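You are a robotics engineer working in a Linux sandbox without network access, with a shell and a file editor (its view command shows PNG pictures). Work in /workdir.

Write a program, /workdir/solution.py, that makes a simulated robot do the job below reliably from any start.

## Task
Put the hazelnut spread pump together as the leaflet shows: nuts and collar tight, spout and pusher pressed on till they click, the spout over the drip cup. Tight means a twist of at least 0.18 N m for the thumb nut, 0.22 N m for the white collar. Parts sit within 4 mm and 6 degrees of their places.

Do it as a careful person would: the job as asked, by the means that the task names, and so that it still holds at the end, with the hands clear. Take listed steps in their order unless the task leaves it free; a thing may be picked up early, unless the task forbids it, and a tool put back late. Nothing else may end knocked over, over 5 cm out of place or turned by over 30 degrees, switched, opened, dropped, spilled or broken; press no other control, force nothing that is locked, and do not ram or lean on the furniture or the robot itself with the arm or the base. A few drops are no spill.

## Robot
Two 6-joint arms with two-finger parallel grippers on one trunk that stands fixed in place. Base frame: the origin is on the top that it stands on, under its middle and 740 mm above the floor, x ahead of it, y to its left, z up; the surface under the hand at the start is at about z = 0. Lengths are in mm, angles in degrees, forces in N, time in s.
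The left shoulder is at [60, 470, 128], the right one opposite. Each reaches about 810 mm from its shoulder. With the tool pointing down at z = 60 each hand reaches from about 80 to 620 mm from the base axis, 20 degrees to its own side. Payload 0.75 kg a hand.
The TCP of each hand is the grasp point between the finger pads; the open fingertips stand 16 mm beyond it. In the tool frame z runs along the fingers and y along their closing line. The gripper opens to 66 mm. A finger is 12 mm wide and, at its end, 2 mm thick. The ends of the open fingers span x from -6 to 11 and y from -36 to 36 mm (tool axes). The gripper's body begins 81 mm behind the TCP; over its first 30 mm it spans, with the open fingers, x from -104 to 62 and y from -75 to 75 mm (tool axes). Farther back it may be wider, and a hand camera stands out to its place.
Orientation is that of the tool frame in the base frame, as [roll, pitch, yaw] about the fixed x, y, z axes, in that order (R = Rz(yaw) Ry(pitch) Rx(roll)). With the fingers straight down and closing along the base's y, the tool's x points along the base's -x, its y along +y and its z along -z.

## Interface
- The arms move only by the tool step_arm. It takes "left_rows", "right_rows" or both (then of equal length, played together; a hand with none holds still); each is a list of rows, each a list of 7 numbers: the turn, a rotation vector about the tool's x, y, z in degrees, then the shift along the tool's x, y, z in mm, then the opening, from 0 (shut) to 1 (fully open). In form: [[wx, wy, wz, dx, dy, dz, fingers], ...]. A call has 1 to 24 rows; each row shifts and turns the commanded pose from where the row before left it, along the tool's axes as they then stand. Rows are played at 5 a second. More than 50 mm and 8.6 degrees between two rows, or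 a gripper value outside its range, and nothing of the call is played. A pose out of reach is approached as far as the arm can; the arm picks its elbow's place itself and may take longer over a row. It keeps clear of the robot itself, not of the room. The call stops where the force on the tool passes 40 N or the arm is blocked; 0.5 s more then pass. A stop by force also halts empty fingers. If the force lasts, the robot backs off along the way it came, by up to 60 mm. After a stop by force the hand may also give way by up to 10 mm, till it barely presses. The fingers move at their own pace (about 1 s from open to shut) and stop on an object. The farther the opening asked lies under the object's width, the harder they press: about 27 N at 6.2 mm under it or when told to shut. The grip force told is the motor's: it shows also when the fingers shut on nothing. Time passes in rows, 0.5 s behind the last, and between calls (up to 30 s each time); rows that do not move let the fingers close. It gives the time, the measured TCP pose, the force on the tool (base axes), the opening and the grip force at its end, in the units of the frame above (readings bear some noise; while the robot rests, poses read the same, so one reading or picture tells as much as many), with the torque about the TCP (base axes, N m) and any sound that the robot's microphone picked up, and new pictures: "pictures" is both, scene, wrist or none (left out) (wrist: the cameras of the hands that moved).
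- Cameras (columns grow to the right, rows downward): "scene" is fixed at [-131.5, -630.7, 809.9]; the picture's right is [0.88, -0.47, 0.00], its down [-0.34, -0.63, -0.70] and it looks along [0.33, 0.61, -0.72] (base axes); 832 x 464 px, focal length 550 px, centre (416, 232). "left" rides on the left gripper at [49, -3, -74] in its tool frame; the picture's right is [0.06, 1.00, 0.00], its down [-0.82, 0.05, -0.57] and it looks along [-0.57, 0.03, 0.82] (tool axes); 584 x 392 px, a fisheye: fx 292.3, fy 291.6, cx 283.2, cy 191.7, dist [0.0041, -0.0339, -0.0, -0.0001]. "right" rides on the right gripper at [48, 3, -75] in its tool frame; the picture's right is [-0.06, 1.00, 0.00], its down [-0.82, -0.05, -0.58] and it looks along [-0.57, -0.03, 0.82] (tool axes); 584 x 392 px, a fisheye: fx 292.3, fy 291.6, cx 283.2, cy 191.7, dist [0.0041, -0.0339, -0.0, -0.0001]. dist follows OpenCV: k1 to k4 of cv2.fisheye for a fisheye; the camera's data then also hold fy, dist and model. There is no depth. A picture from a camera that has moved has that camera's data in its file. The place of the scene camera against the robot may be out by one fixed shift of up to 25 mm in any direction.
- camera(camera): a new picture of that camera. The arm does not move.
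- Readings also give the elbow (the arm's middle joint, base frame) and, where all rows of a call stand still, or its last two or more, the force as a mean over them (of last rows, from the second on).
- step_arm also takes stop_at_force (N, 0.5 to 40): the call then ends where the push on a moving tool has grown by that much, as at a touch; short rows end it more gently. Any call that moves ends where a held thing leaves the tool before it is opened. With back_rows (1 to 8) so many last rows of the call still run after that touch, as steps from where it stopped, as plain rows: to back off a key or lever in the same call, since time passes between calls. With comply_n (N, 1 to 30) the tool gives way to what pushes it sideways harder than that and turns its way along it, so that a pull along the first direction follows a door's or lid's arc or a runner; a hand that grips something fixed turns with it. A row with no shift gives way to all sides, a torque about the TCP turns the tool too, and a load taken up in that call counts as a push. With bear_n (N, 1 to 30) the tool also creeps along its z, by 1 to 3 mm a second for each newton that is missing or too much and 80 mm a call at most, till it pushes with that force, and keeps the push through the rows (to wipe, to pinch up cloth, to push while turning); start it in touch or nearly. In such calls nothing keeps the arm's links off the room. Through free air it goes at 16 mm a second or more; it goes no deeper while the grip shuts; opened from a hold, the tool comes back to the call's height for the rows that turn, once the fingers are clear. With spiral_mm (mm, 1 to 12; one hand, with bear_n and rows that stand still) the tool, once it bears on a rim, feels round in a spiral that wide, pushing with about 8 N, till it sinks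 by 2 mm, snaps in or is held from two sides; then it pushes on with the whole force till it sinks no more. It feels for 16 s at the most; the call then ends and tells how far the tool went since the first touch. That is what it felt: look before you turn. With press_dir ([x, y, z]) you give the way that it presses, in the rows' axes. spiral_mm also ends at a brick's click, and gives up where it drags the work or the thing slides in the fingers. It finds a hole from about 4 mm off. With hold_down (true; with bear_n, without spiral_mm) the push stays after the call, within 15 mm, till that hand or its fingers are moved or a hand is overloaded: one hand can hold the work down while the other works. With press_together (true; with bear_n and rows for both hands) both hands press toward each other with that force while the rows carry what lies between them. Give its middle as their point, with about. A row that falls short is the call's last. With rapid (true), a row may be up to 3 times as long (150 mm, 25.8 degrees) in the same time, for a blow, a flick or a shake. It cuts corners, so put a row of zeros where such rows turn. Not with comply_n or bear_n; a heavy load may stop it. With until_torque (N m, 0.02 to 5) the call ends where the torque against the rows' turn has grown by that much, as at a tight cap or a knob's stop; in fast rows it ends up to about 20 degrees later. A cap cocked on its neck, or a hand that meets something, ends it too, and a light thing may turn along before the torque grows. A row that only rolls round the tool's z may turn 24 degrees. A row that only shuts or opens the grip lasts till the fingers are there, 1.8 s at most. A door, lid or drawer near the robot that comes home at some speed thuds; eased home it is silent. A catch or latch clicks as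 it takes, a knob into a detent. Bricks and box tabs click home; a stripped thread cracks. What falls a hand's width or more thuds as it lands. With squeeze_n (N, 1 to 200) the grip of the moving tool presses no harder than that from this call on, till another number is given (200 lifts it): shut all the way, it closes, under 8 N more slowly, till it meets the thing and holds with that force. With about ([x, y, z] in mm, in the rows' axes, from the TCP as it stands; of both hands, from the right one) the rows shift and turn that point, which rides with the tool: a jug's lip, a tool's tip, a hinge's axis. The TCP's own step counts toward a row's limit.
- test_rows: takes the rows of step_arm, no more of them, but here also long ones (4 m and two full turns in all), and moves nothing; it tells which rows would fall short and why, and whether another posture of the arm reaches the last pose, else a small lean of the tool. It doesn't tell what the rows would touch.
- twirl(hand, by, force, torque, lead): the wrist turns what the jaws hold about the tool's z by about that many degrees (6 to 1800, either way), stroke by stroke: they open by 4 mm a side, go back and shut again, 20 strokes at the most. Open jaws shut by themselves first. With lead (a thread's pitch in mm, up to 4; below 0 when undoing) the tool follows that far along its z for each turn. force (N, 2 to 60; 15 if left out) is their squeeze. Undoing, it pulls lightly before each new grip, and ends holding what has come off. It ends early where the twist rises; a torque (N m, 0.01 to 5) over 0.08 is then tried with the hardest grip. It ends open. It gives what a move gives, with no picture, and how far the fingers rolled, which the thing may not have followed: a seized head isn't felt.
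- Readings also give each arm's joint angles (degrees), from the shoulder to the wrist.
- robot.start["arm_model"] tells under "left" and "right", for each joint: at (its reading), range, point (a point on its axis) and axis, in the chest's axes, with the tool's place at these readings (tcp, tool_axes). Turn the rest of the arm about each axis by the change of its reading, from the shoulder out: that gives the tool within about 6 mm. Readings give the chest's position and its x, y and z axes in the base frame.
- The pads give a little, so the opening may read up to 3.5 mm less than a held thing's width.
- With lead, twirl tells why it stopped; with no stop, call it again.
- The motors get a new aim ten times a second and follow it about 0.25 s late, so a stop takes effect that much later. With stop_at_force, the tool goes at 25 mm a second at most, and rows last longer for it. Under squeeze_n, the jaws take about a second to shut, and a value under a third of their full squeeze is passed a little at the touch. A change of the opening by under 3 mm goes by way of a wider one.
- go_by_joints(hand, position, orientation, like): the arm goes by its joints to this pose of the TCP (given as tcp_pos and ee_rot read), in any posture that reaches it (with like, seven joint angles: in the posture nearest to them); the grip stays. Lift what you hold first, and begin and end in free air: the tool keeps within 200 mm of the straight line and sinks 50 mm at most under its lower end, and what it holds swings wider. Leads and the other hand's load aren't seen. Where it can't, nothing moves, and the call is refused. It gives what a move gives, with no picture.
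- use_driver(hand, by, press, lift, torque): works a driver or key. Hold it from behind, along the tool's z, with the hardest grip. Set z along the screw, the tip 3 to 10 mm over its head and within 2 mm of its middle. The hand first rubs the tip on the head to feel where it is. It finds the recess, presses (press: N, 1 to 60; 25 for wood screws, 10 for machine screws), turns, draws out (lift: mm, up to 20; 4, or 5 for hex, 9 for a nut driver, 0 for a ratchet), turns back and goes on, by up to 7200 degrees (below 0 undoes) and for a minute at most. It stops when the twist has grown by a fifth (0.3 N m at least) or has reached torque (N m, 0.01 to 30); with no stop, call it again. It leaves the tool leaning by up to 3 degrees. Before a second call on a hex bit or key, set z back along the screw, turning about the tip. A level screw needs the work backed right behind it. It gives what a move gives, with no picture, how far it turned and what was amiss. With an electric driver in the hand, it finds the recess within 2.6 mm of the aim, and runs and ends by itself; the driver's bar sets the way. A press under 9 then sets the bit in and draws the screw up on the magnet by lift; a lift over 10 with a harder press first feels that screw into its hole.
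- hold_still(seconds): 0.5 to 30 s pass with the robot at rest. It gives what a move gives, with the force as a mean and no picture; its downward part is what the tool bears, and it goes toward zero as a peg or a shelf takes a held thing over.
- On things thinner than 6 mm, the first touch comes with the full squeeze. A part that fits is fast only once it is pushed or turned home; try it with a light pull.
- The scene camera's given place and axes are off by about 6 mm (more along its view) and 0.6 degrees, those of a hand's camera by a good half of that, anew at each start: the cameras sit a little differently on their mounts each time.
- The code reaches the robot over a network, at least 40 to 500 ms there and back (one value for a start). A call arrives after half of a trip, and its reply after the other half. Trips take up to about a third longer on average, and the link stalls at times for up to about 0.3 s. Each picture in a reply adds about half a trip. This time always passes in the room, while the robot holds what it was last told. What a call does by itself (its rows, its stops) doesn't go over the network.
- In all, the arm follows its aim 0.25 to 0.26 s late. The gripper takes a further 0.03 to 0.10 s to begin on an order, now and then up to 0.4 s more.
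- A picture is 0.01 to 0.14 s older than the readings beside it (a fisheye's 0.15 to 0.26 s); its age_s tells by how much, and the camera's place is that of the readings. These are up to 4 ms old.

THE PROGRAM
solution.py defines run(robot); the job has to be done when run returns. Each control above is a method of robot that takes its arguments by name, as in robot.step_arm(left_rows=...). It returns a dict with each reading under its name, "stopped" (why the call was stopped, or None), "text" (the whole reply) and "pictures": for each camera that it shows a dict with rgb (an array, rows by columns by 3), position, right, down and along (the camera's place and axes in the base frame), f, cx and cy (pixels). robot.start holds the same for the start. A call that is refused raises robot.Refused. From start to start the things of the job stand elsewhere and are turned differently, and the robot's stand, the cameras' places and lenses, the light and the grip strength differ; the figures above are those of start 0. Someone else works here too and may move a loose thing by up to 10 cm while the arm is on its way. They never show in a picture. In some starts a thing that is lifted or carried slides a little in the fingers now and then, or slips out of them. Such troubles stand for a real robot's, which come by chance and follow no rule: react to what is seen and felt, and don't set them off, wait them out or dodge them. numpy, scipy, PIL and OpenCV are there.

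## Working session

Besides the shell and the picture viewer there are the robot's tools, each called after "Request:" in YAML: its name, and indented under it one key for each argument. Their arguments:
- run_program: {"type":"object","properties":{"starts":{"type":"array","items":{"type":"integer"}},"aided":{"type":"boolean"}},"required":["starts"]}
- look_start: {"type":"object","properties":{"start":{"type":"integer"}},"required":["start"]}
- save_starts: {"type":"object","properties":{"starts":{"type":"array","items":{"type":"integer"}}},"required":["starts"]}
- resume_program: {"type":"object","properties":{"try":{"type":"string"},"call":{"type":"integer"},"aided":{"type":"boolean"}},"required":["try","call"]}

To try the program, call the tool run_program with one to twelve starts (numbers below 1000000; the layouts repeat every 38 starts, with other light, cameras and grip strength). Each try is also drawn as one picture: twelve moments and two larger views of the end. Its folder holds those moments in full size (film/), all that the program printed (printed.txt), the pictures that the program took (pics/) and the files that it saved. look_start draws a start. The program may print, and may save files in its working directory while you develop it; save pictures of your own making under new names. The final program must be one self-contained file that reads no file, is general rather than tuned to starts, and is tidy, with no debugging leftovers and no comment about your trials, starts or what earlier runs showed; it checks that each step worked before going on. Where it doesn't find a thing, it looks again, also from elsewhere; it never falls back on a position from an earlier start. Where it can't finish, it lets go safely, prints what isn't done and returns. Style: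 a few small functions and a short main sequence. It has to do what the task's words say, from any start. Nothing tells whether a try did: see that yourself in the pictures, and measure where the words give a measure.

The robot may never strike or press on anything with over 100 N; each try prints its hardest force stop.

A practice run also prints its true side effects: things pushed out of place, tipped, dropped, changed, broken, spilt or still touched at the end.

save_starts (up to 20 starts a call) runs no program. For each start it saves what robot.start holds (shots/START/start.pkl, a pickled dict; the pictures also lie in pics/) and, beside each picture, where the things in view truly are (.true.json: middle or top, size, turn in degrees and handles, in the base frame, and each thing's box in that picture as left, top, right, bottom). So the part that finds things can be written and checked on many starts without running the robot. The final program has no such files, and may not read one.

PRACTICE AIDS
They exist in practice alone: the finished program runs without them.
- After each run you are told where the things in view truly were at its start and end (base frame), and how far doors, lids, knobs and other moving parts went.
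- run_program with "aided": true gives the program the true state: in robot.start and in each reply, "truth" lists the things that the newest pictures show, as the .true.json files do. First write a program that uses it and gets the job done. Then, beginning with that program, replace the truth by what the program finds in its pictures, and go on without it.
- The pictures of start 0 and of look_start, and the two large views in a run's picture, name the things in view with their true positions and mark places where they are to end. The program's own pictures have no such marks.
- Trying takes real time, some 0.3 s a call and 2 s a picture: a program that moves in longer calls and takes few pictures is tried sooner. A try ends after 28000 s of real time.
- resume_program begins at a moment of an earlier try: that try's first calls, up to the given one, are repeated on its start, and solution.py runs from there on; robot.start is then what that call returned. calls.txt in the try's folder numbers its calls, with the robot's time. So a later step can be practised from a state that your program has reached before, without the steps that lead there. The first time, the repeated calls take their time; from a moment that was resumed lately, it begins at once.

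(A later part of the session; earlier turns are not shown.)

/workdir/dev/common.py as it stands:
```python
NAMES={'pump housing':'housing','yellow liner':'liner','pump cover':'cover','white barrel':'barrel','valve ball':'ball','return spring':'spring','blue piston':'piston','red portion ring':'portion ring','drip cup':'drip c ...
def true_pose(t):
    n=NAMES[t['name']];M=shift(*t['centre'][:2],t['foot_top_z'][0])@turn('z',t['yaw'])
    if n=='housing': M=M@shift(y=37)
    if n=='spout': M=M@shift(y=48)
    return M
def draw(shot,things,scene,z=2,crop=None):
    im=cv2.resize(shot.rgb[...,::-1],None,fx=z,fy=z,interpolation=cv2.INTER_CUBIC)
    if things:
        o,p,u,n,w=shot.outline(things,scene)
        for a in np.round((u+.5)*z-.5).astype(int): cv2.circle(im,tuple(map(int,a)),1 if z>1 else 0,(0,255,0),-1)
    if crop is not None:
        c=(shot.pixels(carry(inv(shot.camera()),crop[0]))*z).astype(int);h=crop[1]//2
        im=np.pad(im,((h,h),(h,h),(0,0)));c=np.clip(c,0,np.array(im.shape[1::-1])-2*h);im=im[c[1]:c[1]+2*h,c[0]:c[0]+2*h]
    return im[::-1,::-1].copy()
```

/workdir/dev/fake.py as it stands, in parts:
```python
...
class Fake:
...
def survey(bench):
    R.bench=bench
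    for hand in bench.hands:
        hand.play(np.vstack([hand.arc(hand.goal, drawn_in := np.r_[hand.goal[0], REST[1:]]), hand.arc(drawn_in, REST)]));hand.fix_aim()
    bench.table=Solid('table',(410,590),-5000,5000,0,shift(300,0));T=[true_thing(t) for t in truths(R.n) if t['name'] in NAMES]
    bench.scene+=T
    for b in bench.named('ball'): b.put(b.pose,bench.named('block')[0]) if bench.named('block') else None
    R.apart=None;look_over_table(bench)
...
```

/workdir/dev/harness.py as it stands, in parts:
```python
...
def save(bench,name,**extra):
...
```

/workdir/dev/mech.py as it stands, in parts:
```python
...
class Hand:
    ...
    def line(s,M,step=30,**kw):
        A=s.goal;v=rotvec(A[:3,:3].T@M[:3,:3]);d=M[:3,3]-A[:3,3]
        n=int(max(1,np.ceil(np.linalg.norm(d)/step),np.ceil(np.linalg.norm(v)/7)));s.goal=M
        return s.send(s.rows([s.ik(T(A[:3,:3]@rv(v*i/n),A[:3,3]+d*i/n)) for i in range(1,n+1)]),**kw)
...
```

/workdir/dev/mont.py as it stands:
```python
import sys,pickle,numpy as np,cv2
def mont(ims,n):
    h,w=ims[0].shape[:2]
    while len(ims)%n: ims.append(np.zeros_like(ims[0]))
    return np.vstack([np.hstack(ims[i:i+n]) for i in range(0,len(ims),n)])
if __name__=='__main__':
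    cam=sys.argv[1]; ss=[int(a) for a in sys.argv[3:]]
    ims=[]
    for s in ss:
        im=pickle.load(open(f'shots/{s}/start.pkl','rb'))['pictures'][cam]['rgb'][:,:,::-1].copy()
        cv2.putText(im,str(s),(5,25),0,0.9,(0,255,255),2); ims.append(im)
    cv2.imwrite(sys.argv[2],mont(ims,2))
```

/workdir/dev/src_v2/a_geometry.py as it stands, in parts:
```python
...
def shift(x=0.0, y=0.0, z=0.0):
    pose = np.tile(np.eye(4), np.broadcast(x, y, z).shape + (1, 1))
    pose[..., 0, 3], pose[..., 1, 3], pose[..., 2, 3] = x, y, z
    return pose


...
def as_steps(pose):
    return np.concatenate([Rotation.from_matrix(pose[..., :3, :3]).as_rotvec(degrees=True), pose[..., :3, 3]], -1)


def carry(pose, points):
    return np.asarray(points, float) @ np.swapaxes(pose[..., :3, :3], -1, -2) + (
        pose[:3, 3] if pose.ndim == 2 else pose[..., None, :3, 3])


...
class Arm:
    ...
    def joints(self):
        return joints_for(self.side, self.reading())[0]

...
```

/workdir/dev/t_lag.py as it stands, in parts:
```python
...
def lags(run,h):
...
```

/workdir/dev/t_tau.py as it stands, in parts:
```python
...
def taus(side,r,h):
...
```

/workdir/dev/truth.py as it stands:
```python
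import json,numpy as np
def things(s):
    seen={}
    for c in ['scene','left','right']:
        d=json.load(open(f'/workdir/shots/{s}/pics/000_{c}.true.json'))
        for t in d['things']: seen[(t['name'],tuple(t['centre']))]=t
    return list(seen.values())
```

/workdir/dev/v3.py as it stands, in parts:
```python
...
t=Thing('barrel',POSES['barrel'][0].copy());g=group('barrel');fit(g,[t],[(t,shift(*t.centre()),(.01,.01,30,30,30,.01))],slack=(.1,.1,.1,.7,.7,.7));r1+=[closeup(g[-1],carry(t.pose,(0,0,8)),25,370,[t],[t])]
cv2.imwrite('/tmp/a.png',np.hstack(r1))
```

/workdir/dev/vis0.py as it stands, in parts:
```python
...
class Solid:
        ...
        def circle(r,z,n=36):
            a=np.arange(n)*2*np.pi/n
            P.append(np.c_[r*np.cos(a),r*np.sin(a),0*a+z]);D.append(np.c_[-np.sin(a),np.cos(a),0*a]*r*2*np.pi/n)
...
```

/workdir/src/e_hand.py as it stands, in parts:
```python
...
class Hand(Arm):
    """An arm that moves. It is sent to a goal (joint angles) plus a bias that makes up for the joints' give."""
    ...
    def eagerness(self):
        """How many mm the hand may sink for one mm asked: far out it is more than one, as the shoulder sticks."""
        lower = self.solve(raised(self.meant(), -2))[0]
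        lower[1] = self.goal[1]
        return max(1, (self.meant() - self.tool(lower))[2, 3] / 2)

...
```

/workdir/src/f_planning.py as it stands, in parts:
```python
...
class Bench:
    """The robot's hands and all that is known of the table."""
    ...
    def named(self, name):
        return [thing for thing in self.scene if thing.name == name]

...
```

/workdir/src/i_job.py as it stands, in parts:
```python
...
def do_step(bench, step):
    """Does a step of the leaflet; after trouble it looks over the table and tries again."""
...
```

View /workdir/start0/pics/000_scene.png

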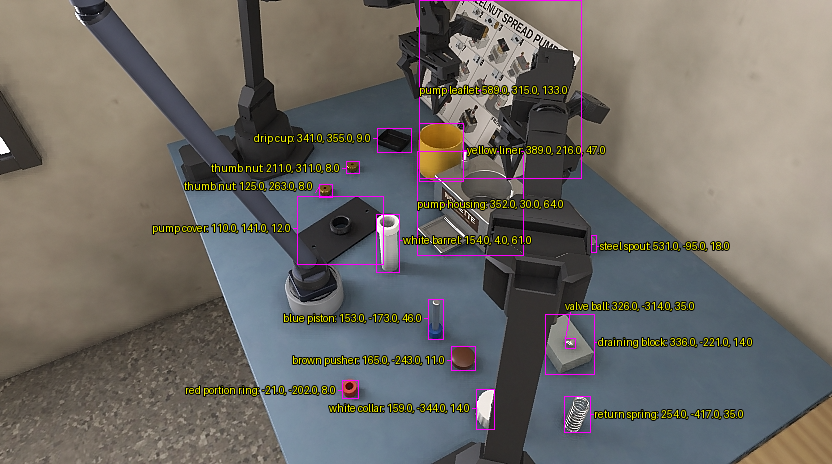

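```bash
cd /workdir/dev; cat > t_settle.py <<'E'
import fake
from fake import *
_n=Hand.nudge
def nudge(s,pose,tip,drop,gain):
    _n(s,pose,tip,drop,gain);print('   miss',carry(s.pose,tip)-carry(pose,tip),'drop %.1f'%drop,'lag %.1f'%s.lag(),'eag %.2f'%s.eagerness(),'bias',s.bias,'q',np.round(s.joints()-s.goal,2).tolist(),'rot',as_steps(inv(pose)@s.pose)[:3])
Hand.nudge=nudge
fake.R=R=Fake(0);R.n=0;b=Bench(R);fake.survey(b)
for st in STEPS[:7]:
    x=[x for x in b.named(st.name) if x.base is not b.housing][0];x.base=b.housing;x.place=x.seat=shift(*st.spot,SEATS[st.name])
do_step(b,STEPS[7])
E
OMP_NUM_THREADS=1 python3 t_settle.py
```

```text
   miss [0.1 1.1 4.5] drop 41.2 lag 0.8 eag 1.00 bias [0. 0. 0. 0. 0. 0.] q [0.23, 0.06, -0.22, 0.14, 0.25, -0.27] rot [-0.2  0.1 -0.4]
   miss [ 0.1 -0.2  1.1] drop 3.1 lag 0.5 eag 1.00 bias [ 0.  -0.  -0.  -0.3  0.1  0.5] q [0.23, 0.19, -0.28, -0.46, 0.43, 0.39] rot [ 0.2  0.3 -0.2]
   miss [ 0.7 -0.4 20.7] drop 15.3 lag -0.2 eag 3.04 bias [0. 0. 0. 0. 0. 0.] q [-0.2, 0.2, -0.35, 0.29, 0.22, -0.21] rot [-0.2  0.1 -0. ]
   miss [ 0.8 -0.5  4.5] drop 15.7 lag -11.3 eag 2.64 bias [ 0.  -0.   0.   0.1 -0.   0. ] q [-0.2, 1.04, 0.02, 0.28, 0.11, -0.34] rot [-0.1  1.2 -0.2]
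   miss [  0.3   0.3 -10.4] drop 3.1 lag -25.0 eag 2.57 bias [ 0.1 -1.1  2.1  0.1 -1.5  0.3] q [-0.13, 1.24, 2.18, 0.29, -1.44, -0.09] rot [-0.   2.  -0.1]
   miss [ 0.7  1.  -2. ] drop -10.4 lag -20.6 eag 2.84 bias [ 0.1 -3.   3.  -0.1 -3.   0.5] q [-0.01, 0.06, 3.73, -0.03, -2.67, 0.28] rot [0.1 1.1 0.1]
   miss [ 0.7  1.  -2. ] drop 0.0 lag -20.6 eag 2.84 bias [ 0.2 -3.   3.  -0.1 -3.   0.5] q [-0.01, 0.06, 3.73, -0.03, -2.67, 0.28] rot [0.1 1.1 0.1]
   miss [ 0.7  1.  -2. ] drop 0.0 lag -20.6 eag 2.84 bias [ 0.2 -3.   3.  -0.1 -3.   0.5] q [-0.01, 0.06, 3.73, -0.03, -2.67, 0.28] rot [0.1 1.1 0.1]
   miss [ 0.7  1.  -2. ] drop 0.0 lag -20.6 eag 2.84 bias [ 0.2 -3.   3.  -0.1 -3.   0.5] q [-0.01, 0.06, 3.73, -0.03, -2.67, 0.28] rot [0.1 1.1 0.1]
   miss [ 0.7  1.  -2. ] drop 0.0 lag -20.6 eag 2.84 bias [ 0.2 -3.   3.  -0.1 -3.   0.5] q [-0.01, 0.06, 3.73, -0.03, -2.67, 0.28] rot [0.1 1.1 0.1]
   miss [ 0.7  1.  -2. ] drop 0.0 lag -20.6 eag 2.84 bias [ 0.2 -3.   3.  -0.1 -3.   0.5] q [-0.01, 0.06, 3.73, -0.03, -2.67, 0.28] rot [0.1 1.1 0.1]
   miss [ 0.7  1.  -2. ] drop 0.0 lag -20.6 eag 2.84 bias [ 0.2 -3.   3.  -0.1 -3.   0.5] q [-0.01, 0.06, 3.73, -0.03, -2.67, 0.28] rot [0.1 1.1 0.1]
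   miss [ 0.1  1.4 -2. ] drop 0.0 lag -20.6 eag 2.84 bias [ 0.2 -3.   3.  -0.1 -3.   0.5] q [0.06, 0.06, 3.73, -0.02, -2.68, 0.25] rot [ 0.1  1.1 -0. ]
   miss [ 0.1  1.4 -2. ] drop 0.0 lag -20.6 eag 2.84 bias [ 0.2 -3.   3.  -0.2 -3.   0.6] q [0.06, 0.06, 3.73, -0.02, -2.68, 0.25] rot [ 0.1  1.1 -0. ]
   miss [ 0.4  1.2 -1.9] drop 0.0 lag -20.5 eag 2.84 bias [ 0.1 -3.   3.  -0.2 -3.   0.6] q [0.02, 0.06, 3.7, -0.0, -2.65, 0.21] rot [ 0.1  1.1 -0. ]
   miss [  1.2   2.5 117.6] drop 2.5 lag -18.2 eag 2.78 bias [ 0.1 -3.   3.  -0.3 -3.   0.7] q [0.06, 0.02, 3.44, -0.11, -2.84, 0.34] rot [0.1 0.6 0.1]
   miss [  1.7   3.5 120.1] drop 2.5 lag -14.8 eag 2.71 bias [ 0.1 -3.   3.  -0.3 -3.   0.6] q [0.04, 0.09, 2.73, -0.05, -2.61, 0.28] rot [0.  0.2 0.1]
   miss [  2.2   3.9 120.6] drop 2.5 lag -13.3 eag 2.65 bias [ 0.1 -3.   3.  -0.3 -3.   0.6] q [0.05, -0.04, 2.77, -0.09, -2.82, 0.29] rot [ 0.  -0.1  0.1]
   miss [  1.9   3.4 120.2] drop 2.5 lag -12.8 eag 2.59 bias [ 0.1 -3.   3.  -0.3 -2.9  0.5] q [0.05, -0.2, 2.94, -0.09, -2.83, 0.29] rot [ 0.  -0.1  0.1]
   miss [  1.1   2.4 117.5] drop 2.5 lag -14.5 eag 2.54 bias [ 0.1 -3.   3.  -0.3 -2.7  0.5] q [0.03, 0.09, 2.62, -0.02, -2.3, 0.26] rot [0.  0.4 0.1]
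   miss [  2.8   3.9 118.7] drop 2.5 lag -12.4 eag 2.48 bias [ 0.1 -3.   3.  -0.3 -3.   0.4] q [0.03, -0.1, 2.72, -0.17, -2.9, 0.19] rot [ 0.1 -0.3  0. ]
   miss [  2.    2.5 115.7] drop 2.5 lag -14.4 eag 2.43 bias [ 0.1 -3.   3.  -0.3 -2.6  0.4] q [0.05, 0.08, 2.65, -0.22, -2.5, 0.22] rot [ 0.2  0.2 -0. ]
   miss [  1.6   1.9 115.9] drop 2.5 lag -13.1 eag 2.38 bias [ 0.1 -3.   3.  -0.2 -2.7  0.4] q [0.05, -0.06, 2.65, -0.22, -2.36, 0.21] rot [ 0.2  0.2 -0. ]
   miss [  1.7   2.  113.3] drop 2.5 lag -14.7 eag 2.33 bias [ 0.1 -3.   3.  -0.2 -2.7  0.4] q [0.04, 0.08, 2.69, -0.2, -2.43, 0.21] rot [ 0.2  0.3 -0. ]
   miss [  1.6   2.  111.7] drop 2.5 lag -15.2 eag 2.28 bias [ 0.1 -3.   3.  -0.2 -2.7  0.4] q [0.03, 0.03, 2.87, -0.16, -2.58, 0.12] rot [ 0.2  0.3 -0.1]
   miss [  1.5   1.7 112.7] drop 2.5 lag -13.1 eag 2.23 bias [ 0.1 -3.   3.  -0.2 -2.7  0.4] q [0.03, -0.05, 2.63, -0.17, -2.35, 0.1] rot [ 0.2  0.2 -0.1]
   miss [  1.3   1.5 109.8] drop 2.5 lag -14.9 eag 2.19 bias [ 0.1 -3.   3.  -0.2 -2.7  0.4] q [0.03, 0.07, 2.7, -0.15, -2.35, 0.11] rot [ 0.2  0.4 -0.1]
   miss [  1.6   2.  110.1] drop 2.5 lag -13.4 eag 2.14 bias [ 0.1 -3.   3.  -0.2 -2.7  0.4] q [0.05, -0.09, 2.78, -0.19, -2.57, 0.13] rot [ 0.2  0.1 -0.1]
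   miss [  1.3   1.4 106.8] drop 2.5 lag -15.6 eag 2.10 bias [ 0.1 -3.   3.  -0.2 -2.7  0.4] q [0.03, 0.04, 2.87, -0.15, -2.5, 0.11] rot [ 0.2  0.4 -0.1]
   miss [  1.    1.2 104.1] drop 12.0 lag -12.6 eag 1.92 bias [ 0.1 -3.   3.  -0.2 -2.7  0.4] q [0.06, -0.21, 2.81, -0.2, -2.47, 0.14] rot [ 0.2  0.1 -0.1]
   miss [ 0.7  0.7 95.2] drop 12.0 lag -15.2 eag 1.76 bias [ 0.1 -3.   3.  -0.2 -2.7  0.4] q [0.04, 0.04, 2.77, -0.17, -2.39, 0.13] rot [ 0.2  0.4 -0.1]
   miss [ 0.4  0.5 88.9] drop 12.0 lag -14.7 eag 1.61 bias [ 0.1 -3.   3.  -0.2 -2.7  0.4] q [0.06, -0.03, 2.82, -0.19, -2.46, 0.16] rot [ 0.2  0.3 -0.1]
   miss [ 0.4  0.9 83.6] drop 10.4 lag -13.5 eag 1.49 bias [ 0.1 -3.   3.  -0.2 -2.7  0.4] q [0.03, -0.09, 2.73, -0.06, -2.54, -0.0] rot [ 0.   0.1 -0.2]
   miss [-0.3 -0.  76.4] drop 7.8 lag -15.5 eag 1.41 bias [ 0.1 -3.   3.  -0.2 -2.7  0.4] q [0.03, -0.11, 3.09, -0.04, -2.68, 0.01] rot [ 0.   0.3 -0.2]
   miss [ 0.   0.5 74. ] drop 4.2 lag -14.9 eag 1.37 bias [ 0.1 -3.   3.  -0.2 -2.7  0.4] q [0.05, -0.01, 2.82, -0.11, -2.6, 0.13] rot [ 0.1  0.2 -0.1]
   miss [-0.4 -0.1 71.7] drop 3.0 lag -15.0 eag 1.34 bias [ 0.1 -3.   3.  -0.2 -2.7  0.4] q [0.03, -0.05, 2.9, -0.05, -2.54, 0.0] rot [ 0.   0.3 -0.2]
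   miss [-0.2  0.3 70.2] drop 2.5 lag -14.7 eag 1.31 bias [ 0.1 -3.   3.  -0.2 -2.7  0.4] q [0.04, -0.02, 2.8, -0.06, -2.57, 0.02] rot [ 0.   0.2 -0.2]
   miss [-0.5 -0.1 68.2] drop 2.5 lag -14.8 eag 1.28 bias [ 0.1 -3.   3.  -0.2 -2.7  0.4] q [0.03, -0.03, 2.8, -0.02, -2.47, 0.17] rot [-0.   0.3 -0. ]
   miss [-0.7 -0.5 65.2] drop 2.5 lag -15.8 eag 1.26 bias [ 0.1 -3.   3.  -0.2 -2.7  0.4] q [0.05, 0.01, 2.91, -0.09, -2.5, 0.14] rot [ 0.1  0.4 -0.1]
```

```bash
cd /workdir/dev; cat t_tau.py t_lag.py; cat mech.py | head -40; ls ../runs/027_start0 | head; sed -n 1,200p ../runs/027_start0/printed.txt | grep -n "lower" | cut -c1-140 | head -60
```

```text
from env import *
import sys
def taus(side,r,h):
    P=shift(*r[h+'_tcp_pos']);P[:3,:3]=Rotation.from_euler('xyz',r[h+'_ee_rot'],degrees=True).as_matrix()
    q=joints_for(side,P)[0];F=np.array(r[h+'_ft_force']);T=np.array(r[h+'_ft_torque'])*1000;out=[]
    for i in range(6):
        d=np.zeros(6);d[i]=.01;Q=links(side,q+d)[2];P0=links(side,q)[2]
        dp=(Q[:3,3]-P0[:3,3])/np.radians(.01);dw=Rotation.from_matrix(Q[:3,:3]@P0[:3,:3].T).as_rotvec()/np.radians(.01)
        out.append((F@dp+T@dw)/1000)
    el=links(side,q)[0]
    return q,np.array(out),norm((P-el)[:2,3])
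if __name__=='__main__':
  if sys.argv[1]=='all':
    for s,run in SURVEYS.items():
        L=load(run)
        for h,side in SIDES.items():
            prev=None;rows=[]
            for n,kw,r in L:
                if 'time' not in r: continue
                q,t,lev=taus(side,r,h)
                if prev is not None and abs(q-prev).max()>3: rows.append(np.r_[q-prev,t])
                prev=q
            R=np.array(rows);print(s,h,*[f"j{i}: {np.median(R[R[:,i]>4,6+i]):.2f}/{np.median(R[R[:,i]<-4,6+i]):.2f}" for i in range(6)])
  else:
    L=load('/workdir/runs/'+sys.argv[1]);a,b=int(sys.argv[2]),int(sys.argv[3]);h=sys.argv[4];prev=None
    for i,(n,kw,r) in enumerate(L):
        if a<=i<=b and 'time' in r:
            q,t,lev=taus(SIDES[h],r,h)
            print(i,r[h+'_tcp_pos'][2],'dq',np.round(q-prev,1) if prev is not None else '','tau',t,'push %.1f'%(-t[2]/lev*1000),'Fz',r[h+'_ft_force'][2],r.get(h+'_mean force',''));prev=q
from env import *
import sys
def rd(r,h):
    P=shift(*r[h+'_tcp_pos']);P[:3,:3]=Rotation.from_euler('xyz',r[h+'_ee_rot'],degrees=True).as_matrix();return P
def lags(run,h):
    L=load(run);side=SIDES[h];aim=None;prev=None
    for i,(n,kw,r) in enumerate(L):
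        if 'time' not in r: continue
        if aim is None: aim=rd(r,h)
        if n=='go_by_joints' and kw['hand']==h:
            aim=shift(*kw['position']);aim[:3,:3]=Rotation.from_euler('xyz',kw['orientation'],degrees=True).as_matrix()
        elif n=='step_arm':
            for row in kw.get(h+'_rows',[]): aim=aim@as_pose(row[:6])
        if r.get('stopped'): aim=rd(r,h)
        q=joints_for(side,rd(r,h))[0];qa=joints_for(side,aim)[0]
        yield i,n,kw,r,q,qa,aim
if __name__=='__main__':
    a,b=int(sys.argv[2]),int(sys.argv[3]);h=sys.argv[4];prev=None
    for i,n,kw,r,q,qa,aim in lags('/workdir/runs/'+sys.argv[1],h):
        if a<=i<=b and prev is not None:
            print(i,r[h+'_tcp_pos'][2],'dq',np.round(q-prev,1)[[1,2,4]],'q-aim',q-qa,'dz %.1f'%(r[h+'_tcp_pos'][2]-aim[2,3]),'F',r.get(h+'_mean force',r[h+'_ft_force']))
        prev=q
"""Mechanics probes on start 0 with a known calibration."""
from lab import *
np.set_printoptions(precision=1,suppress=True,linewidth=200)
CAL={'left':([-0.66,0.1,0.03,2.02,-2.19,2.25],[-6.67,1.63,0.05]),'right':([-0.72,-0.18,0.09,2.15,1.6,1.44],[5.5,-2.32,-1.04])}
def up(M,z): return T(p=(0,0,z))@M
def mv(M,d): return T(p=d)@M
class Hand:
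    def __init__(s,robot,h):
        s.robot=robot;s.h=h;s.r=robot.start;s.aim=pose(s.r,h);s.g=s.r[h+'_finger_gap']/66 if s.r[h+'_gripper_force']<2 else 0;s.g=min(1,max(0,s.g));s.bias=np.zeros(6)
        s.off,s.base=map(np.array,CAL[h]);s.goal=s.M
    def fk(s,q): return T(p=s.base)@fk(s.h,q+s.off)
    def ik(s,M):
        q=ik(s.h,T(p=-s.base)@M);assert ok(q),(M,q);return q-s.off
    @property
    def q(s): return ik(s.h,pose(s.r,s.h))
    @property
    def M(s): return s.fk(s.q)
    def azim(s,p): return np.degrees(np.arctan2(p[1]-470*SIDE[s.h],p[0]-60))
    def state(s,tag='',ref=None):
        r=s.r;h=s.h;ref=s.goal if ref is None else ref
        print(f"[{r['time']:.1f}] {tag}: at",s.M[:3,3],'err',s.M[:3,3]-ref[:3,3],rotvec(s.M[:3,:3]@ref[:3,:3].T),'F',np.array(r.get(h+'_mean force',r[h+'_ft_force'])),'T',r[h+'_ft_torque'],'gap',r[h+'_finger_gap'],r[h+'_gripper_force'],r['stopped'],
          *[l for l in r['text'].split('\n') if not l.startswith(('left','right','chest','time','truth','stop'))])
    def rows(s,qs):
        rows=[]
        for q in qs:
            M=fk(s.h,q+s.bias);D=inv(s.aim)@M;v=rotvec(D[:3,:3]);n=int(max(1,np.ceil(np.linalg.norm(v)/8.5),np.ceil(np.linalg.norm(D[:3,3])/49)));A=s.aim
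            for i in range(1,n+1):
                N=A@T(rv(v*i/n),D[:3,3]*i/n);E=inv(s.aim)@N;rows.append([*map(float,rotvec(E[:3,:3])),*map(float,E[:3,3]),float(s.g)]);s.aim=N
        return rows
    def send(s,rows,still=2,pictures=None,**kw):
        rows=rows+[[0,0,0,0,0,0,float(s.g)]]*still
        while rows:
            k=dict(kw)
            if len(rows)<=24 and pictures: k['pictures']=pictures
            s.r=s.robot.step_arm(**{s.h+'_rows':rows[:24]},**k);rows=rows[24:]
            if s.r['stopped']: s.sync();break
        return s.r
    def sync(s): s.aim=fk(s.h,s.q+s.bias);s.goal=s.M
    def line(s,M,step=30,**kw):
        A=s.goal;v=rotvec(A[:3,:3].T@M[:3,:3]);d=M[:3,3]-A[:3,3]
calls.txt
film
film.png
log.pkl
n001.jpg
n002.jpg
n003.jpg
n004.jpg
n005.jpg
n006.jpg
12:[37]     lower 7.25 push 0.14 -3.13 [0.1 0.4] [1.7, -3.8, 3.2]
13:[38]     lower 5.56 push 0.36 -2.82 [0.1 0.3] [1.0, -2.2, 4.4]
14:[39]     lower 3.97 push 0.98 -2.42 [0.2 0.1] [-0.2, 0.8, 3.8]
15:[40]     lower 3.23 push 1.8 -1.19 [-0.  -0.3] [1.8, -3.1, 5.8]
16:[41]     lower 2.84 push 2.97 0.42 [-0.1 -0.5] [0.4, -1.5, 6.6]
17:[42]     lower 2.06 push 4.57 1.64 [-0.3 -0.9] [-1.7, 1.8, 8.4]
32:[81]     lower 73.84 push 0.21 -13.77 [-0.4  0.5] [9.8, -15.8, 2.6]
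33:[82]     lower 71.94 push 0.06 -13.68 [-0.7  0.7] [10.6, -14.9, 3.5]
34:[83]     lower 70.13 push -0.25 -13.48 [-1.1  0.7] [11.9, -15.8, 3.8]
35:[84]     lower 70.06 push -0.49 -11.65 [-0.6 -0.2] [9.3, -14.1, 2.9]
36:[85]     lower 68.26 push -0.12 -11.45 [-1.4 -0.7] [9.3, -13.6, 4.1]
37:[86]     lower 67.45 push 1.05 -10.34 [-0.9 -0.9] [9.1, -13.0, 4.1]
38:[87]     lower 67.37 push 1.44 -8.42 [-0.8 -1.1] [9.4, -12.0, 3.9]
39:[88]     lower 67.28 push 2.42 -6.68 [-0.8 -1.1] [9.5, -13.0, 6.2]
40:[89]     lower 67.38 push 3.13 -4.67 [-0.6 -1.2] [8.1, -11.4, 6.4]
41:[90]     lower 65.4 push -3.07 -6.74 [ 0.7 -1.4] [5.4, -7.4, 0.6]
42:[91]     lower 64.99 push -0.16 -5.14 [ 0.4 -1.4] [6.9, -10.4, 3.1]
43:[92]     lower 57.8 push -1.55 -7.25 [-0.2 -0.8] [4.7, -6.7, 0.7]
44:[93]     lower 52.58 push -0.79 -7.47 [-0.5 -0.1] [9.1, -11.9, 3.2]
45:[94]     lower 48.37 push -1.26 -6.76 [-0.4 -0.2] [6.4, -10.1, 3.0]
46:[95]     lower 44.51 push -1.73 -5.47 [-1.5  0.1] [5.7, -8.9, 1.5]
47:[96]     lower 41.41 push -1.09 -3.66 [-1.  -0.2] [6.5, -8.1, 2.6]
48:[97]     lower 35.91 push -0.83 -4.16 [-1.3  0.3] [4.8, -8.3, 2.5]
49:[98]     lower 32.41 push -0.97 -2.75 [-1.2  0.3] [6.2, -7.8, 2.2]
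50:[99]     lower 28.83 push -1.28 -1.34 [-1.4  0.1] [4.8, -6.9, 2.1]
51:[100]     lower 22.84 push -1.06 -2.51 [-0.9 -0.3] [5.3, -8.0, 2.4]
52:[101]     lower 19.17 push -1.25 -1.19 [-1.  -0.3] [5.3, -7.9, 2.0]
53:[102]     lower 16.49 push -1.07 1.04 [-0.8 -1.1] [3.7, -4.7, 2.4]
54:[103]     lower 12.4 push -0.72 1.85 [-0.6 -0.8] [4.7, -5.2, 2.5]
55:[104]     lower 8.74 push -0.39 3.18 [-0.6 -0.7] [4.4, -3.7, 3.1]
56:[105]     lower 4.14 push -0.44 3.39 [-0.2 -0.4] [4.5, -6.4, 2.9]
57:[106]     lower 3.84 push -0.56 5.09 [-0.2 -0.5] [1.3, -0.5, 3.0]
58:[107]     lower 3.36 push 0.07 6.61 [-0.2 -1.3] [2.2, -2.1, 3.9]
59:[108]     lower 2.86 push 5.83 8.1 [-0.1 -1.3] [2.7, -2.9, 9.6]
74:[142]     lower 24.54 push 0.09 -8.93 [-0.3  0.4 -0.2  0.5] [2.9, -3.9, 3.6]
75:[143]     lower 24.24 push -2.14 -7.24 [-0.6  0.3 -0.2  0.4] [0.1, 1.7, 2.1]
76:[144]     lower 21.08 push -0.45 -8.4 [-0.6 -0.7 -0.1 -0.6] [3.3, -4.3, 3.2]
77:[145]     lower 20.0 push -0.45 -7.5 [-0.4 -1.  -0.  -0.9] [2.7, -3.9, 3.0]
78:[146]     lower 16.76 push -0.55 -8.72 [-0.8 -0.3 -0.4 -0.2] [2.9, -5.0, 2.6]
79:[147]     lower 16.49 push -0.72 -7.0 [-0.6 -0.6 -0.2 -0.6] [3.2, -4.8, 3.1]
80:[148]     lower 13.49 push -0.53 -8.0 [-0.8 -0.8 -0.6 -0.8] [2.7, -5.0, 2.9]
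81:[149]     lower 9.91 push -0.8 -6.58 [-0.5 -0.9 -0.  -0.8] [2.4, -2.8, 3.3]
82:[150]     lower 4.01 push 0.28 -7.49 [ 0.3 -0.9  0.1 -0.9] [2.9, -3.0, 4.3]
83:[151]     lower 2.71 push -0.77 -6.79 [ 0.1 -0.6  0.1 -0.6] [2.7, -3.6, 2.3]
84:[152]     lower 0.84 push -0.25 -6.67 [ 0.3 -0.9  0.2 -0.9] [2.5, -3.9, 3.5]
85:[153]     lower -0.86 push -0.29 -6.37 [ 0.3 -0.7  0.2 -0.7] [1.9, -2.7, 5.2]
86:[154]     lower -0.96 push 6.98 -4.47 [ 0.3 -0.7  0.2 -0.7] [1.3, -4.8, 10.2]
101:[196]     lower 16.71 push 0.12 -25.11 [ 0.4 -0.5] [11.1, -16.0, 3.4]
102:[197]     lower 15.43 push -1.98 -24.4 [ 0.7 -0.9] [13.1, -18.5, 2.4]
103:[198]     lower 13.41 push -0.27 -24.42 [ 0.3 -0.4] [11.9, -18.5, 2.3]
104:[199]     lower 12.55 push -0.94 -23.29 [ 0.4 -0.6] [11.3, -17.5, 3.2]
105:[200]     lower 12.16 push -0.44 -21.68 [ 0.2 -0.4] [10.7, -15.4, 3.1]
106:[201]     lower 12.1 push 0.57 -19.76 [ 0.1 -0.2] [10.5, -16.5, 4.1]
107:[202]     lower 10.4 push -0.37 -19.46 [-0.2  0.2] [9.9, -15.9, 3.0]
108:[203]     lower 7.7 push -1.0 -20.16 [-0.3  0.3] [11.1, -14.9, 2.2]
109:[204]     lower 7.93 push -0.72 -17.94 [-0.1 -0.1] [9.2, -11.7, 1.9]
110:[205]     lower 5.53 push 1.36 -18.34 [-0.3  0.5] [9.5, -14.8, 4.7]
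111:[206]     lower 5.53 push 2.72 -16.34 [-0.3  0.5] [8.3, -13.0, 5.1]
112:[207]     lower 5.58 push 2.7 -14.31 [-0.3  0.4] [8.0, -14.3, 6.3]
113:[208]     lower 5.6 push 3.25 -12.3 [-0.3  0.4] [6.9, -11.1, 5.8]
```

```bash
cd /workdir/dev; cat > t_k.py <<'E'
from env import *
from t_lag import lags
from t_tau import taus
R=[]
for run in ['027_start0']:
  for h in SIDES:
    prev=None
    for i,n,kw,r,q,qa,aim in lags('/workdir/runs/'+run,h):
        _,t,lev=taus(SIDES[h],r,h)
        if prev is not None and not r['stopped']: R.append(np.r_[i,h=='left',q-qa,t,q-prev,q])
        prev=q
R=np.array(R);np.save('/tmp/k.npy',R)
ims=[]
for j in range(6):
    im=np.full((400,600,3),255,np.uint8);x=R[:,2+j];y=R[:,8+j];sx=80 if j in(1,2) else 200;sy=40 if j<3 else 300
    for k in range(-5,6): cv2.line(im,(300+k*sx,0),(300+k*sx,400),(220,220,220));
    for k in range(-5,6): cv2.line(im,(0,int(200-k*sy*(1 if j<3 else .2))),(600,int(200-k*sy*(1 if j<3 else .2))),(220,220,220) if k else (0,0,0))
    cv2.line(im,(300,0),(300,400),(0,0,0))
    for a,b,d,l in zip(x,y,R[:,14+j],R[:,1]):
        if l: cv2.circle(im,(int(300+a*sx),int(200-b*sy)),2,(0,0,255) if d>.15 else (255,0,0) if d<-.15 else (0,160,0),-1)
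    cv2.putText(im,f'j{j} grid 1deg, {1 if j<3 else .2}Nm',(5,20),0,.6,(0,0,0));ims.append(im)
cv2.imwrite('/tmp/a.png',mont(ims,3))
E
OMP_NUM_THREADS=1 python3 t_k.py
```

```text
(no output)
```

View /tmp/a.png

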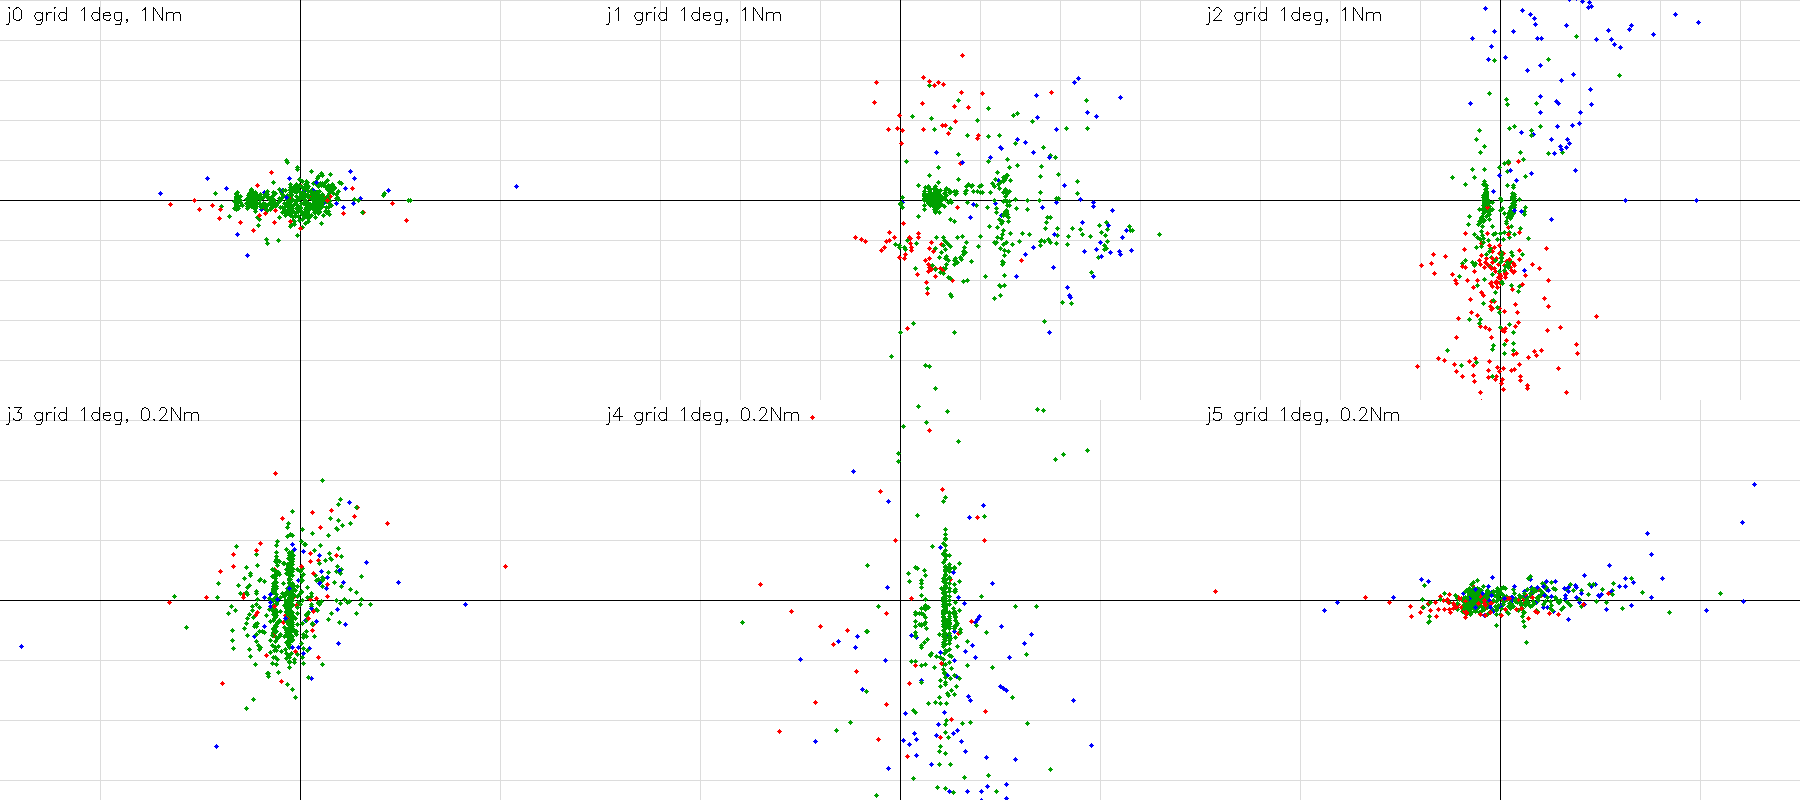

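```bash
cd /workdir/dev; cat > t_k2.py <<'E'
from env import *
from t_lag import lags
from t_tau import taus
for run in sorted(glob.glob('/workdir/runs/0*_start0')):
  if not os.path.exists(run+'/log.pkl'): continue
  for h in SIDES:
    try:
      ok=True
      for i,n,kw,r,q,qa,aim in lags(run,h):
        F=r.get(h+'_mean force',r[h+'_ft_force'])
        if F[2]>9.5:
            _,t,lev=taus(SIDES[h],r,h)
            print(run[-10:-7],h[0],i,n,{k:v for k,v in kw.items() if 'rows' not in k and k in('bear_n','stop_at_force','spiral_mm')},r['stopped'],'z',r[h+'_tcp_pos'][2],'q',q[[1,2,4]],'q-aim',(q-qa)[[1,2,4]],'dz %.1f'%(r[h+'_tcp_pos'][2]-aim[2,3]),'F',F,'tau',t[[1,2,4]])
    except Exception as e: print(run,e)
E
OMP_NUM_THREADS=1 python3 t_k2.py | cut -c1-230 | head -70
```

```text
005 r 81 step_arm {} None z 94.4 q [-38.47 150.65  68.17] q-aim [-9.07 -6.95 13.92] dz 54.0 F [-0.4, -0.7, 9.6] tau [-1.   -2.14  0.49]
008 l 23 step_arm {} None z 27.6 q [29.96 85.89 65.34] q-aim [-0.85 -0.96  0.54] dz 11.4 F [1.97, -2.35, 13.01] tau [-7.25 -4.95 -0.45]
008 l 34 step_arm {} None z 84.8 q [14.03 99.9  59.06] q-aim [-0.38 -0.67  0.37] dz 6.2 F [4.63, -1.96, 10.25] tau [-4.42 -4.27 -0.76]
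008 l 46 step_arm {} None z 162.6 q [32.68 55.22 81.94] q-aim [-0.07 -1.23  1.04] dz 7.2 F [7.24, -3.06, 13.4] tau [-6.54 -5.23 -1.44]
008 l 47 step_arm {} None z 159.0 q [31.27 58.49 78.6 ] q-aim [-1.73 -1.34  1.34] dz 23.6 F [0.59, 5.63, 19.9] tau [-9.03 -3.41  1.46]
008 l 48 step_arm {} None z 149.8 q [30.72 61.35 75.05] q-aim [-2.83 -1.36  1.22] dz 34.4 F [1.99, 7.01, 26.37] tau [-14.69  -7.9    0.2 ]
008 l 49 step_arm {} None z 146.3 q [30.66 62.18 73.88] q-aim [-3.11 -1.31  1.05] dz 36.9 F [1.24, 7.89, 27.51] tau [-15.22  -8.31   0.03]
008 l 50 step_arm {} None z 142.8 q [30.65 62.89 72.99] q-aim [-3.28 -1.1   0.82] dz 37.4 F [0.79, 8.43, 28.35] tau [-15.5   -8.48  -0.02]
008 l 51 step_arm {} None z 139.8 q [30.68 63.43 72.32] q-aim [-3.41 -1.05  0.8 ] dz 38.4 F [0.97, 9.14, 29.08] tau [-15.58  -8.56  -0.11]
008 l 52 step_arm {} None z 114.9 q [32.91 64.08 71.79] q-aim [-1.18 -0.4   0.27] dz 13.5 F [3.86, 3.1, 14.65] tau [-5.   -3.36 -0.46]
008 l 68 step_arm {} None z 148.7 q [35.13 53.43 83.52] q-aim [-0.57 -0.01 -0.28] dz 5.7 F [10.67, -11.21, 12.21] tau [-5.92 -6.38 -2.89]
008 l 80 step_arm {} None z 148.7 q [32.83 57.61 79.45] q-aim [-0.32 -0.1   0.15] dz 3.5 F [7.25, -9.53, 11.19] tau [-5.42 -5.36 -1.98]
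008 l 81 step_arm {} None z 148.7 q [32.37 58.46 78.56] q-aim [-0.83  0.07 -0.01] dz 7.5 F [5.7, -7.78, 13.71] tau [-6.7  -5.91 -1.79]
008 l 82 step_arm {} None z 148.7 q [31.98 59.17 77.83] q-aim [-1.27  0.12 -0.01] dz 11.5 F [6.67, -7.79, 14.77] tau [-7.15 -6.47 -2.06]
008 l 83 step_arm {} None z 148.9 q [31.89 59.3  77.7 ] q-aim [-1.37  0.25 -0.15] dz 11.7 F [3.14, -3.72, 9.88] tau [-4.02 -3.08 -0.72]
012 l 28 step_arm {} None z 23.0 q [30.53 85.89 65.57] q-aim [-0.45 -0.58  0.25] dz 6.3 F [2.36, -4.35, 10.25] tau [-5.1  -4.21 -0.74]
012 l 57 step_arm {} None z 134.8 q [31.13 63.39 73.53] q-aim [-2.54 -0.92  0.92] dz 29.0 F [3.77, 8.22, 21.91] tau [-11.51  -6.33   0.09]
012 l 76 step_arm {} None z 188.3 q [34.04 47.84 88.88] q-aim [-1.22 -0.78  0.12] dz 15.9 F [5.94, -8.83, 19.04] tau [-9.95 -7.99 -2.55]
012 l 77 step_arm {} None z 188.3 q [33.61 48.63 88.12] q-aim [-1.52 -0.98  0.22] dz 19.9 F [5.83, -8.11, 20.96] tau [-10.87  -8.25  -2.24]
012 l 78 step_arm {} None z 188.1 q [32.52 50.66 86.18] q-aim [-2.35 -1.31  0.38] dz 29.7 F [4.78, -5.86, 27.26] tau [-14.48 -10.23  -2.22]
012 l 79 step_arm {} stopped in row 3 (left hand): the force on the tool passed its limit at 40 N (the readings are from after the stop); the commanded pose is now the measured one z 174.1 q [32.82 52.73 84.68] q-aim [0. 0. 0.] dz
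012 l 87 step_arm {} None z 148.8 q [33.68 56.02 81.43] q-aim [-2.45 -1.89  1.  ] dz 33.6 F [4.26, -5.81, 18.98] tau [-9.26 -6.99 -1.54]
012 l 101 step_arm {} None z 148.6 q [34.32 54.85 83.04] q-aim [-1.15 -0.54  0.12] dz 13.9 F [6.76, -8.66, 9.69] tau [-4.89 -5.   -2.01]
012 l 104 step_arm {} None z 148.8 q [33.53 56.28 81.08] q-aim [-1.59 -1.65  0.76] dz 24.1 F [6.38, -8.17, 14.05] tau [-7.3  -6.6  -2.23]
012 l 111 step_arm {} None z 148.8 q [32.26 58.49 79.76] q-aim [-1.97 -1.34  0.55] dz 26.0 F [5.38, -6.93, 15.21] tau [-7.34 -6.22 -1.74]
012 l 121 step_arm {} None z 148.9 q [33.52 56.27 81.32] q-aim [-1.58 -2.16  1.18] dz 26.7 F [4.4, -6.69, 14.44] tau [-7.6  -5.92 -1.43]
012 l 128 step_arm {} None z 148.7 q [32.37 58.35 79.69] q-aim [-1.21 -1.36  0.56] dz 19.0 F [5.82, -7.95, 12.31] tau [-6.2  -5.72 -1.87]
012 l 135 step_arm {} None z 140.2 q [33.26 58.38 79.47] q-aim [-1.61 -1.42  0.26] dz 23.2 F [7.99, -10.84, 13.42] tau [-6.36 -6.12 -2.18]
012 l 136 step_arm {} None z 140.1 q [32.59 59.65 77.97] q-aim [-2.4  -2.24  0.96] dz 35.1 F [3.43, -4.01, 19.56] tau [-10.02  -7.19  -1.24]
012 l 137 step_arm {} None z 139.7 q [32.52 59.93 77.05] q-aim [-2.47 -1.96  0.04] dz 34.7 F [5.83, -7.73, 17.85] tau [-9.65 -8.2  -2.57]
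012 l 163 step_arm {} None z 150.4 q [25.64 68.66 85.62] q-aim [-2.2  -1.54 -0.1 ] dz 26.3 F [8.28, -8.99, 16.96] tau [-7.8  -7.54 -2.16]
012 l 165 step_arm {} None z 151.0 q [25.72 68.41 86.69] q-aim [-2.01 -1.    0.07] dz 21.9 F [3.83, -3.57, 10.94] tau [-4.55 -4.18 -0.96]
012 l 166 step_arm {} None z 150.4 q [25.62 68.68 86.11] q-aim [-2.22 -1.51  0.39] dz 26.3 F [5.4, -5.26, 17.58] tau [-7.87 -6.4  -1.03]
012 l 167 step_arm {} None z 150.4 q [25.34 69.14 85.54] q-aim [-2.62 -1.82  0.7 ] dz 31.2 F [2.62, -1.96, 20.71] tau [-9.43 -6.26 -0.04]
013 l 38 step_arm {} None z 149.0 q [33.26 56.7  81.26] q-aim [-0.68 -1.57  0.94] dz 15.0 F [2.89, -4.67, 16.53] tau [-8.43 -6.09 -1.23]
013 l 45 step_arm {} None z 140.1 q [33.4  58.18 79.53] q-aim [ 0.89 -1.18  0.33] dz -1.8 F [8.89, -12.62, 9.79] tau [-4.33 -5.72 -2.87]
013 l 46 step_arm {} None z 140.0 q [32.51 59.82 77.66] q-aim [-0.13 -1.58  0.65] dz 10.1 F [6.17, -8.59, 15.19] tau [-7.63 -6.78 -2.08]
013 l 47 step_arm {} None z 140.3 q [32.43 59.95 77.31] q-aim [-0.22 -1.45  0.3 ] dz 10.4 F [5.64, -7.88, 12.21] tau [-6.21 -5.49 -1.83]
013 l 60 step_arm {} None z 17.7 q [ -8.25 144.39  45.99] q-aim [-0.34 -0.4  -0.14] dz 2.7 F [3.69, -1.77, 10.36] tau [-2.23 -3.04 -0.36]
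013 l 66 step_arm {} None z 150.3 q [28.72 63.73 90.49] q-aim [ 0.65 -0.96  0.13] dz -0.6 F [8.76, -10.64, 10.45] tau [-4.33 -5.67 -2.46]
013 l 70 step_arm {} None z 150.5 q [26.91 66.61 88.19] q-aim [ 0.29 -1.05  0.22] dz 2.9 F [6.27, -12.18, 11.43] tau [-4.8  -6.01 -2.44]
013 l 71 step_arm {} None z 150.5 q [26.81 66.77 88.03] q-aim [-0.11 -0.53 -0.26] dz 3.6 F [3.5, -9.25, 9.59] tau [-3.73 -4.21 -1.67]
013 l 74 step_arm {} None z 150.7 q [26.82 66.72 88.17] q-aim [-0.84 -0.07 -0.5 ] dz 7.2 F [0.67, -6.2, 10.09] tau [-4.11 -3.66 -0.84]
013 l 75 step_arm {} None z 150.2 q [26.48 67.35 86.97] q-aim [-1.36 -1.05  0.11] dz 16.7 F [1.93, -6.94, 21.18] tau [-10.12  -7.62  -0.93]
013 l 76 step_arm {} None z 150.1 q [26.46 67.4  86.84] q-aim [-1.38 -1.01 -0.02] dz 16.6 F [1.56, -6.21, 19.97] tau [-7.96 -5.67 -0.51]
018 l 97 step_arm {} None z 99.8 q [30.73 70.12 75.86] q-aim [ 0.25 -0.02  0.38] dz -2.2 F [1.93, -2.99, 12.13] tau [-4.98 -2.8   0.32]
018 l 98 step_arm {} None z 99.8 q [30.58 70.39 75.53] q-aim [-0.05 -0.09  0.54] dz 0.8 F [4.11, -5.17, 15.15] tau [-7.65 -6.05 -1.07]
018 l 99 step_arm {} None z 99.1 q [30.52 70.63 74.64] q-aim [-0.1   0.15 -0.36] dz 0.1 F [6.68, -7.38, 13.88] tau [-6.97 -6.83 -2.23]
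018 l 137 step_arm {} None z 155.3 q [31.1  60.04 77.07] q-aim [ 0.73  0.74 -0.13] dz -11.3 F [6.04, -9.68, 10.07] tau [-4.89 -5.38 -2.27]
018 l 138 step_arm {} None z 155.3 q [30.96 60.33 76.62] q-aim [ 0.57  0.49 -0.03] dz -8.3 F [5.18, -9.15, 11.26] tau [-5.32 -5.52 -2.2 ]
019 l 32 step_arm {} None z 158.4 q [30.63 60.18 77.64] q-aim [-0.89 -1.13  0.71] dz 14.8 F [6.39, -8.26, 9.65] tau [-3.8  -4.24 -1.77]
019 l 33 step_arm {} None z 158.3 q [30.48 60.48 77.26] q-aim [-1.06 -1.08  0.61] dz 16.2 F [6.2, -9.76, 10.7] tau [-4.97 -5.11 -1.98]
019 l 34 step_arm {} None z 158.3 q [30.36 60.69 77.03] q-aim [-1.19 -1.14  0.65] dz 17.6 F [6.12, -8.74, 9.94] tau [-4.67 -5.14 -2.15]
019 l 35 step_arm {} None z 158.4 q [30.32 60.77 76.9 ] q-aim [-1.25 -1.32  0.79] dz 19.2 F [5.43, -7.51, 11.22] tau [-5.43 -5.27 -1.9 ]
020 l 6 step_arm {'bear_n': 8, 'spiral_mm': 3} stopped in row 2 (left hand): it sank and bears again, or is held from two sides; the commanded pose is now the measured one z 132.0 q [29.18 68.13 68.77] q-aim [0. 0. 0.] dz 0.0 F [-
021 l 0 start {} None z 130.3 q [30.21 66.66 70.59] q-aim [0. 0. 0.] dz 0.0 F [6.4, -1.9, 18.2] tau [-9.25 -6.73 -0.99]
021 l 1 step_arm {} None z 130.3 q [30.31 66.52 70.13] q-aim [ 0.1  -0.15 -0.47] dz 0.0 F [6.35, -2.38, 14.65] tau [-7.54 -5.88 -1.33]
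021 l 59 step_arm {} None z 140.1 q [33.75 57.47 97.02] q-aim [ 0.47 -0.47  0.49] dz -1.5 F [2.38, -2.53, 11.62] tau [-5.6  -3.68  0.03]
021 l 60 step_arm {} None z 139.0 q [33.44 58.17 96.14] q-aim [ 0.07 -0.58  0.5 ] dz 2.4 F [5.88, -5.31, 17.58] tau [-8.5  -6.32 -0.76]
021 l 61 hold_still {} None z 139.0 q [33.44 58.17 96.14] q-aim [ 0.07 -0.58  0.5 ] dz 2.4 F [5.8, -4.72, 17.1] tau [-7.99 -5.94 -0.71]
021 l 63 step_arm {'bear_n': 8, 'spiral_mm': 2} stopped in row 2 (left hand): it sank and bears again, or is held from two sides; the commanded pose is now the measured one z 131.3 q [32.91 60.46 93.28] q-aim [0. 0. 0.] dz 0.0 F [
023 l 0 start {} None z 130.3 q [30.23 66.63 70.6 ] q-aim [0. 0. 0.] dz 0.0 F [5.6, -0.7, 17.9] tau [-9.11 -6.32 -0.72]
023 l 1 step_arm {} None z 130.4 q [30.3  66.52 70.14] q-aim [ 0.07 -0.11 -0.46] dz 0.1 F [6.66, -2.25, 14.68] tau [-7.96 -6.19 -1.43]
024 l 8 step_arm {} None z 140.6 q [29.27 64.63 89.38] q-aim [ 0.   -0.06  0.56] dz 0.4 F [4.78, -4.62, 9.57] tau [-4.06 -3.95 -0.98]
027 l 154 step_arm {} None z 132.1 q [31.65 63.32 74.65] q-aim [ 0.61 -0.29  0.62] dz -4.5 F [2.51, -4.34, 10.48] tau [-5.14 -4.06 -0.9 ]
027 l 527 step_arm {} None z 140.3 q [32.11 60.06 93.53] q-aim [ 0.52 -0.23  0.71] dz -3.1 F [4.99, -5.53, 12.63] tau [-6.32 -5.04 -0.85]
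027 r 474 step_arm {} None z 128.2 q [39.49 49.36 88.94] q-aim [ 1.48 -0.4   0.56] dz -12.0 F [8.11, 9.17, 10.27] tau [-5.05 -5.04 -2.16]
```

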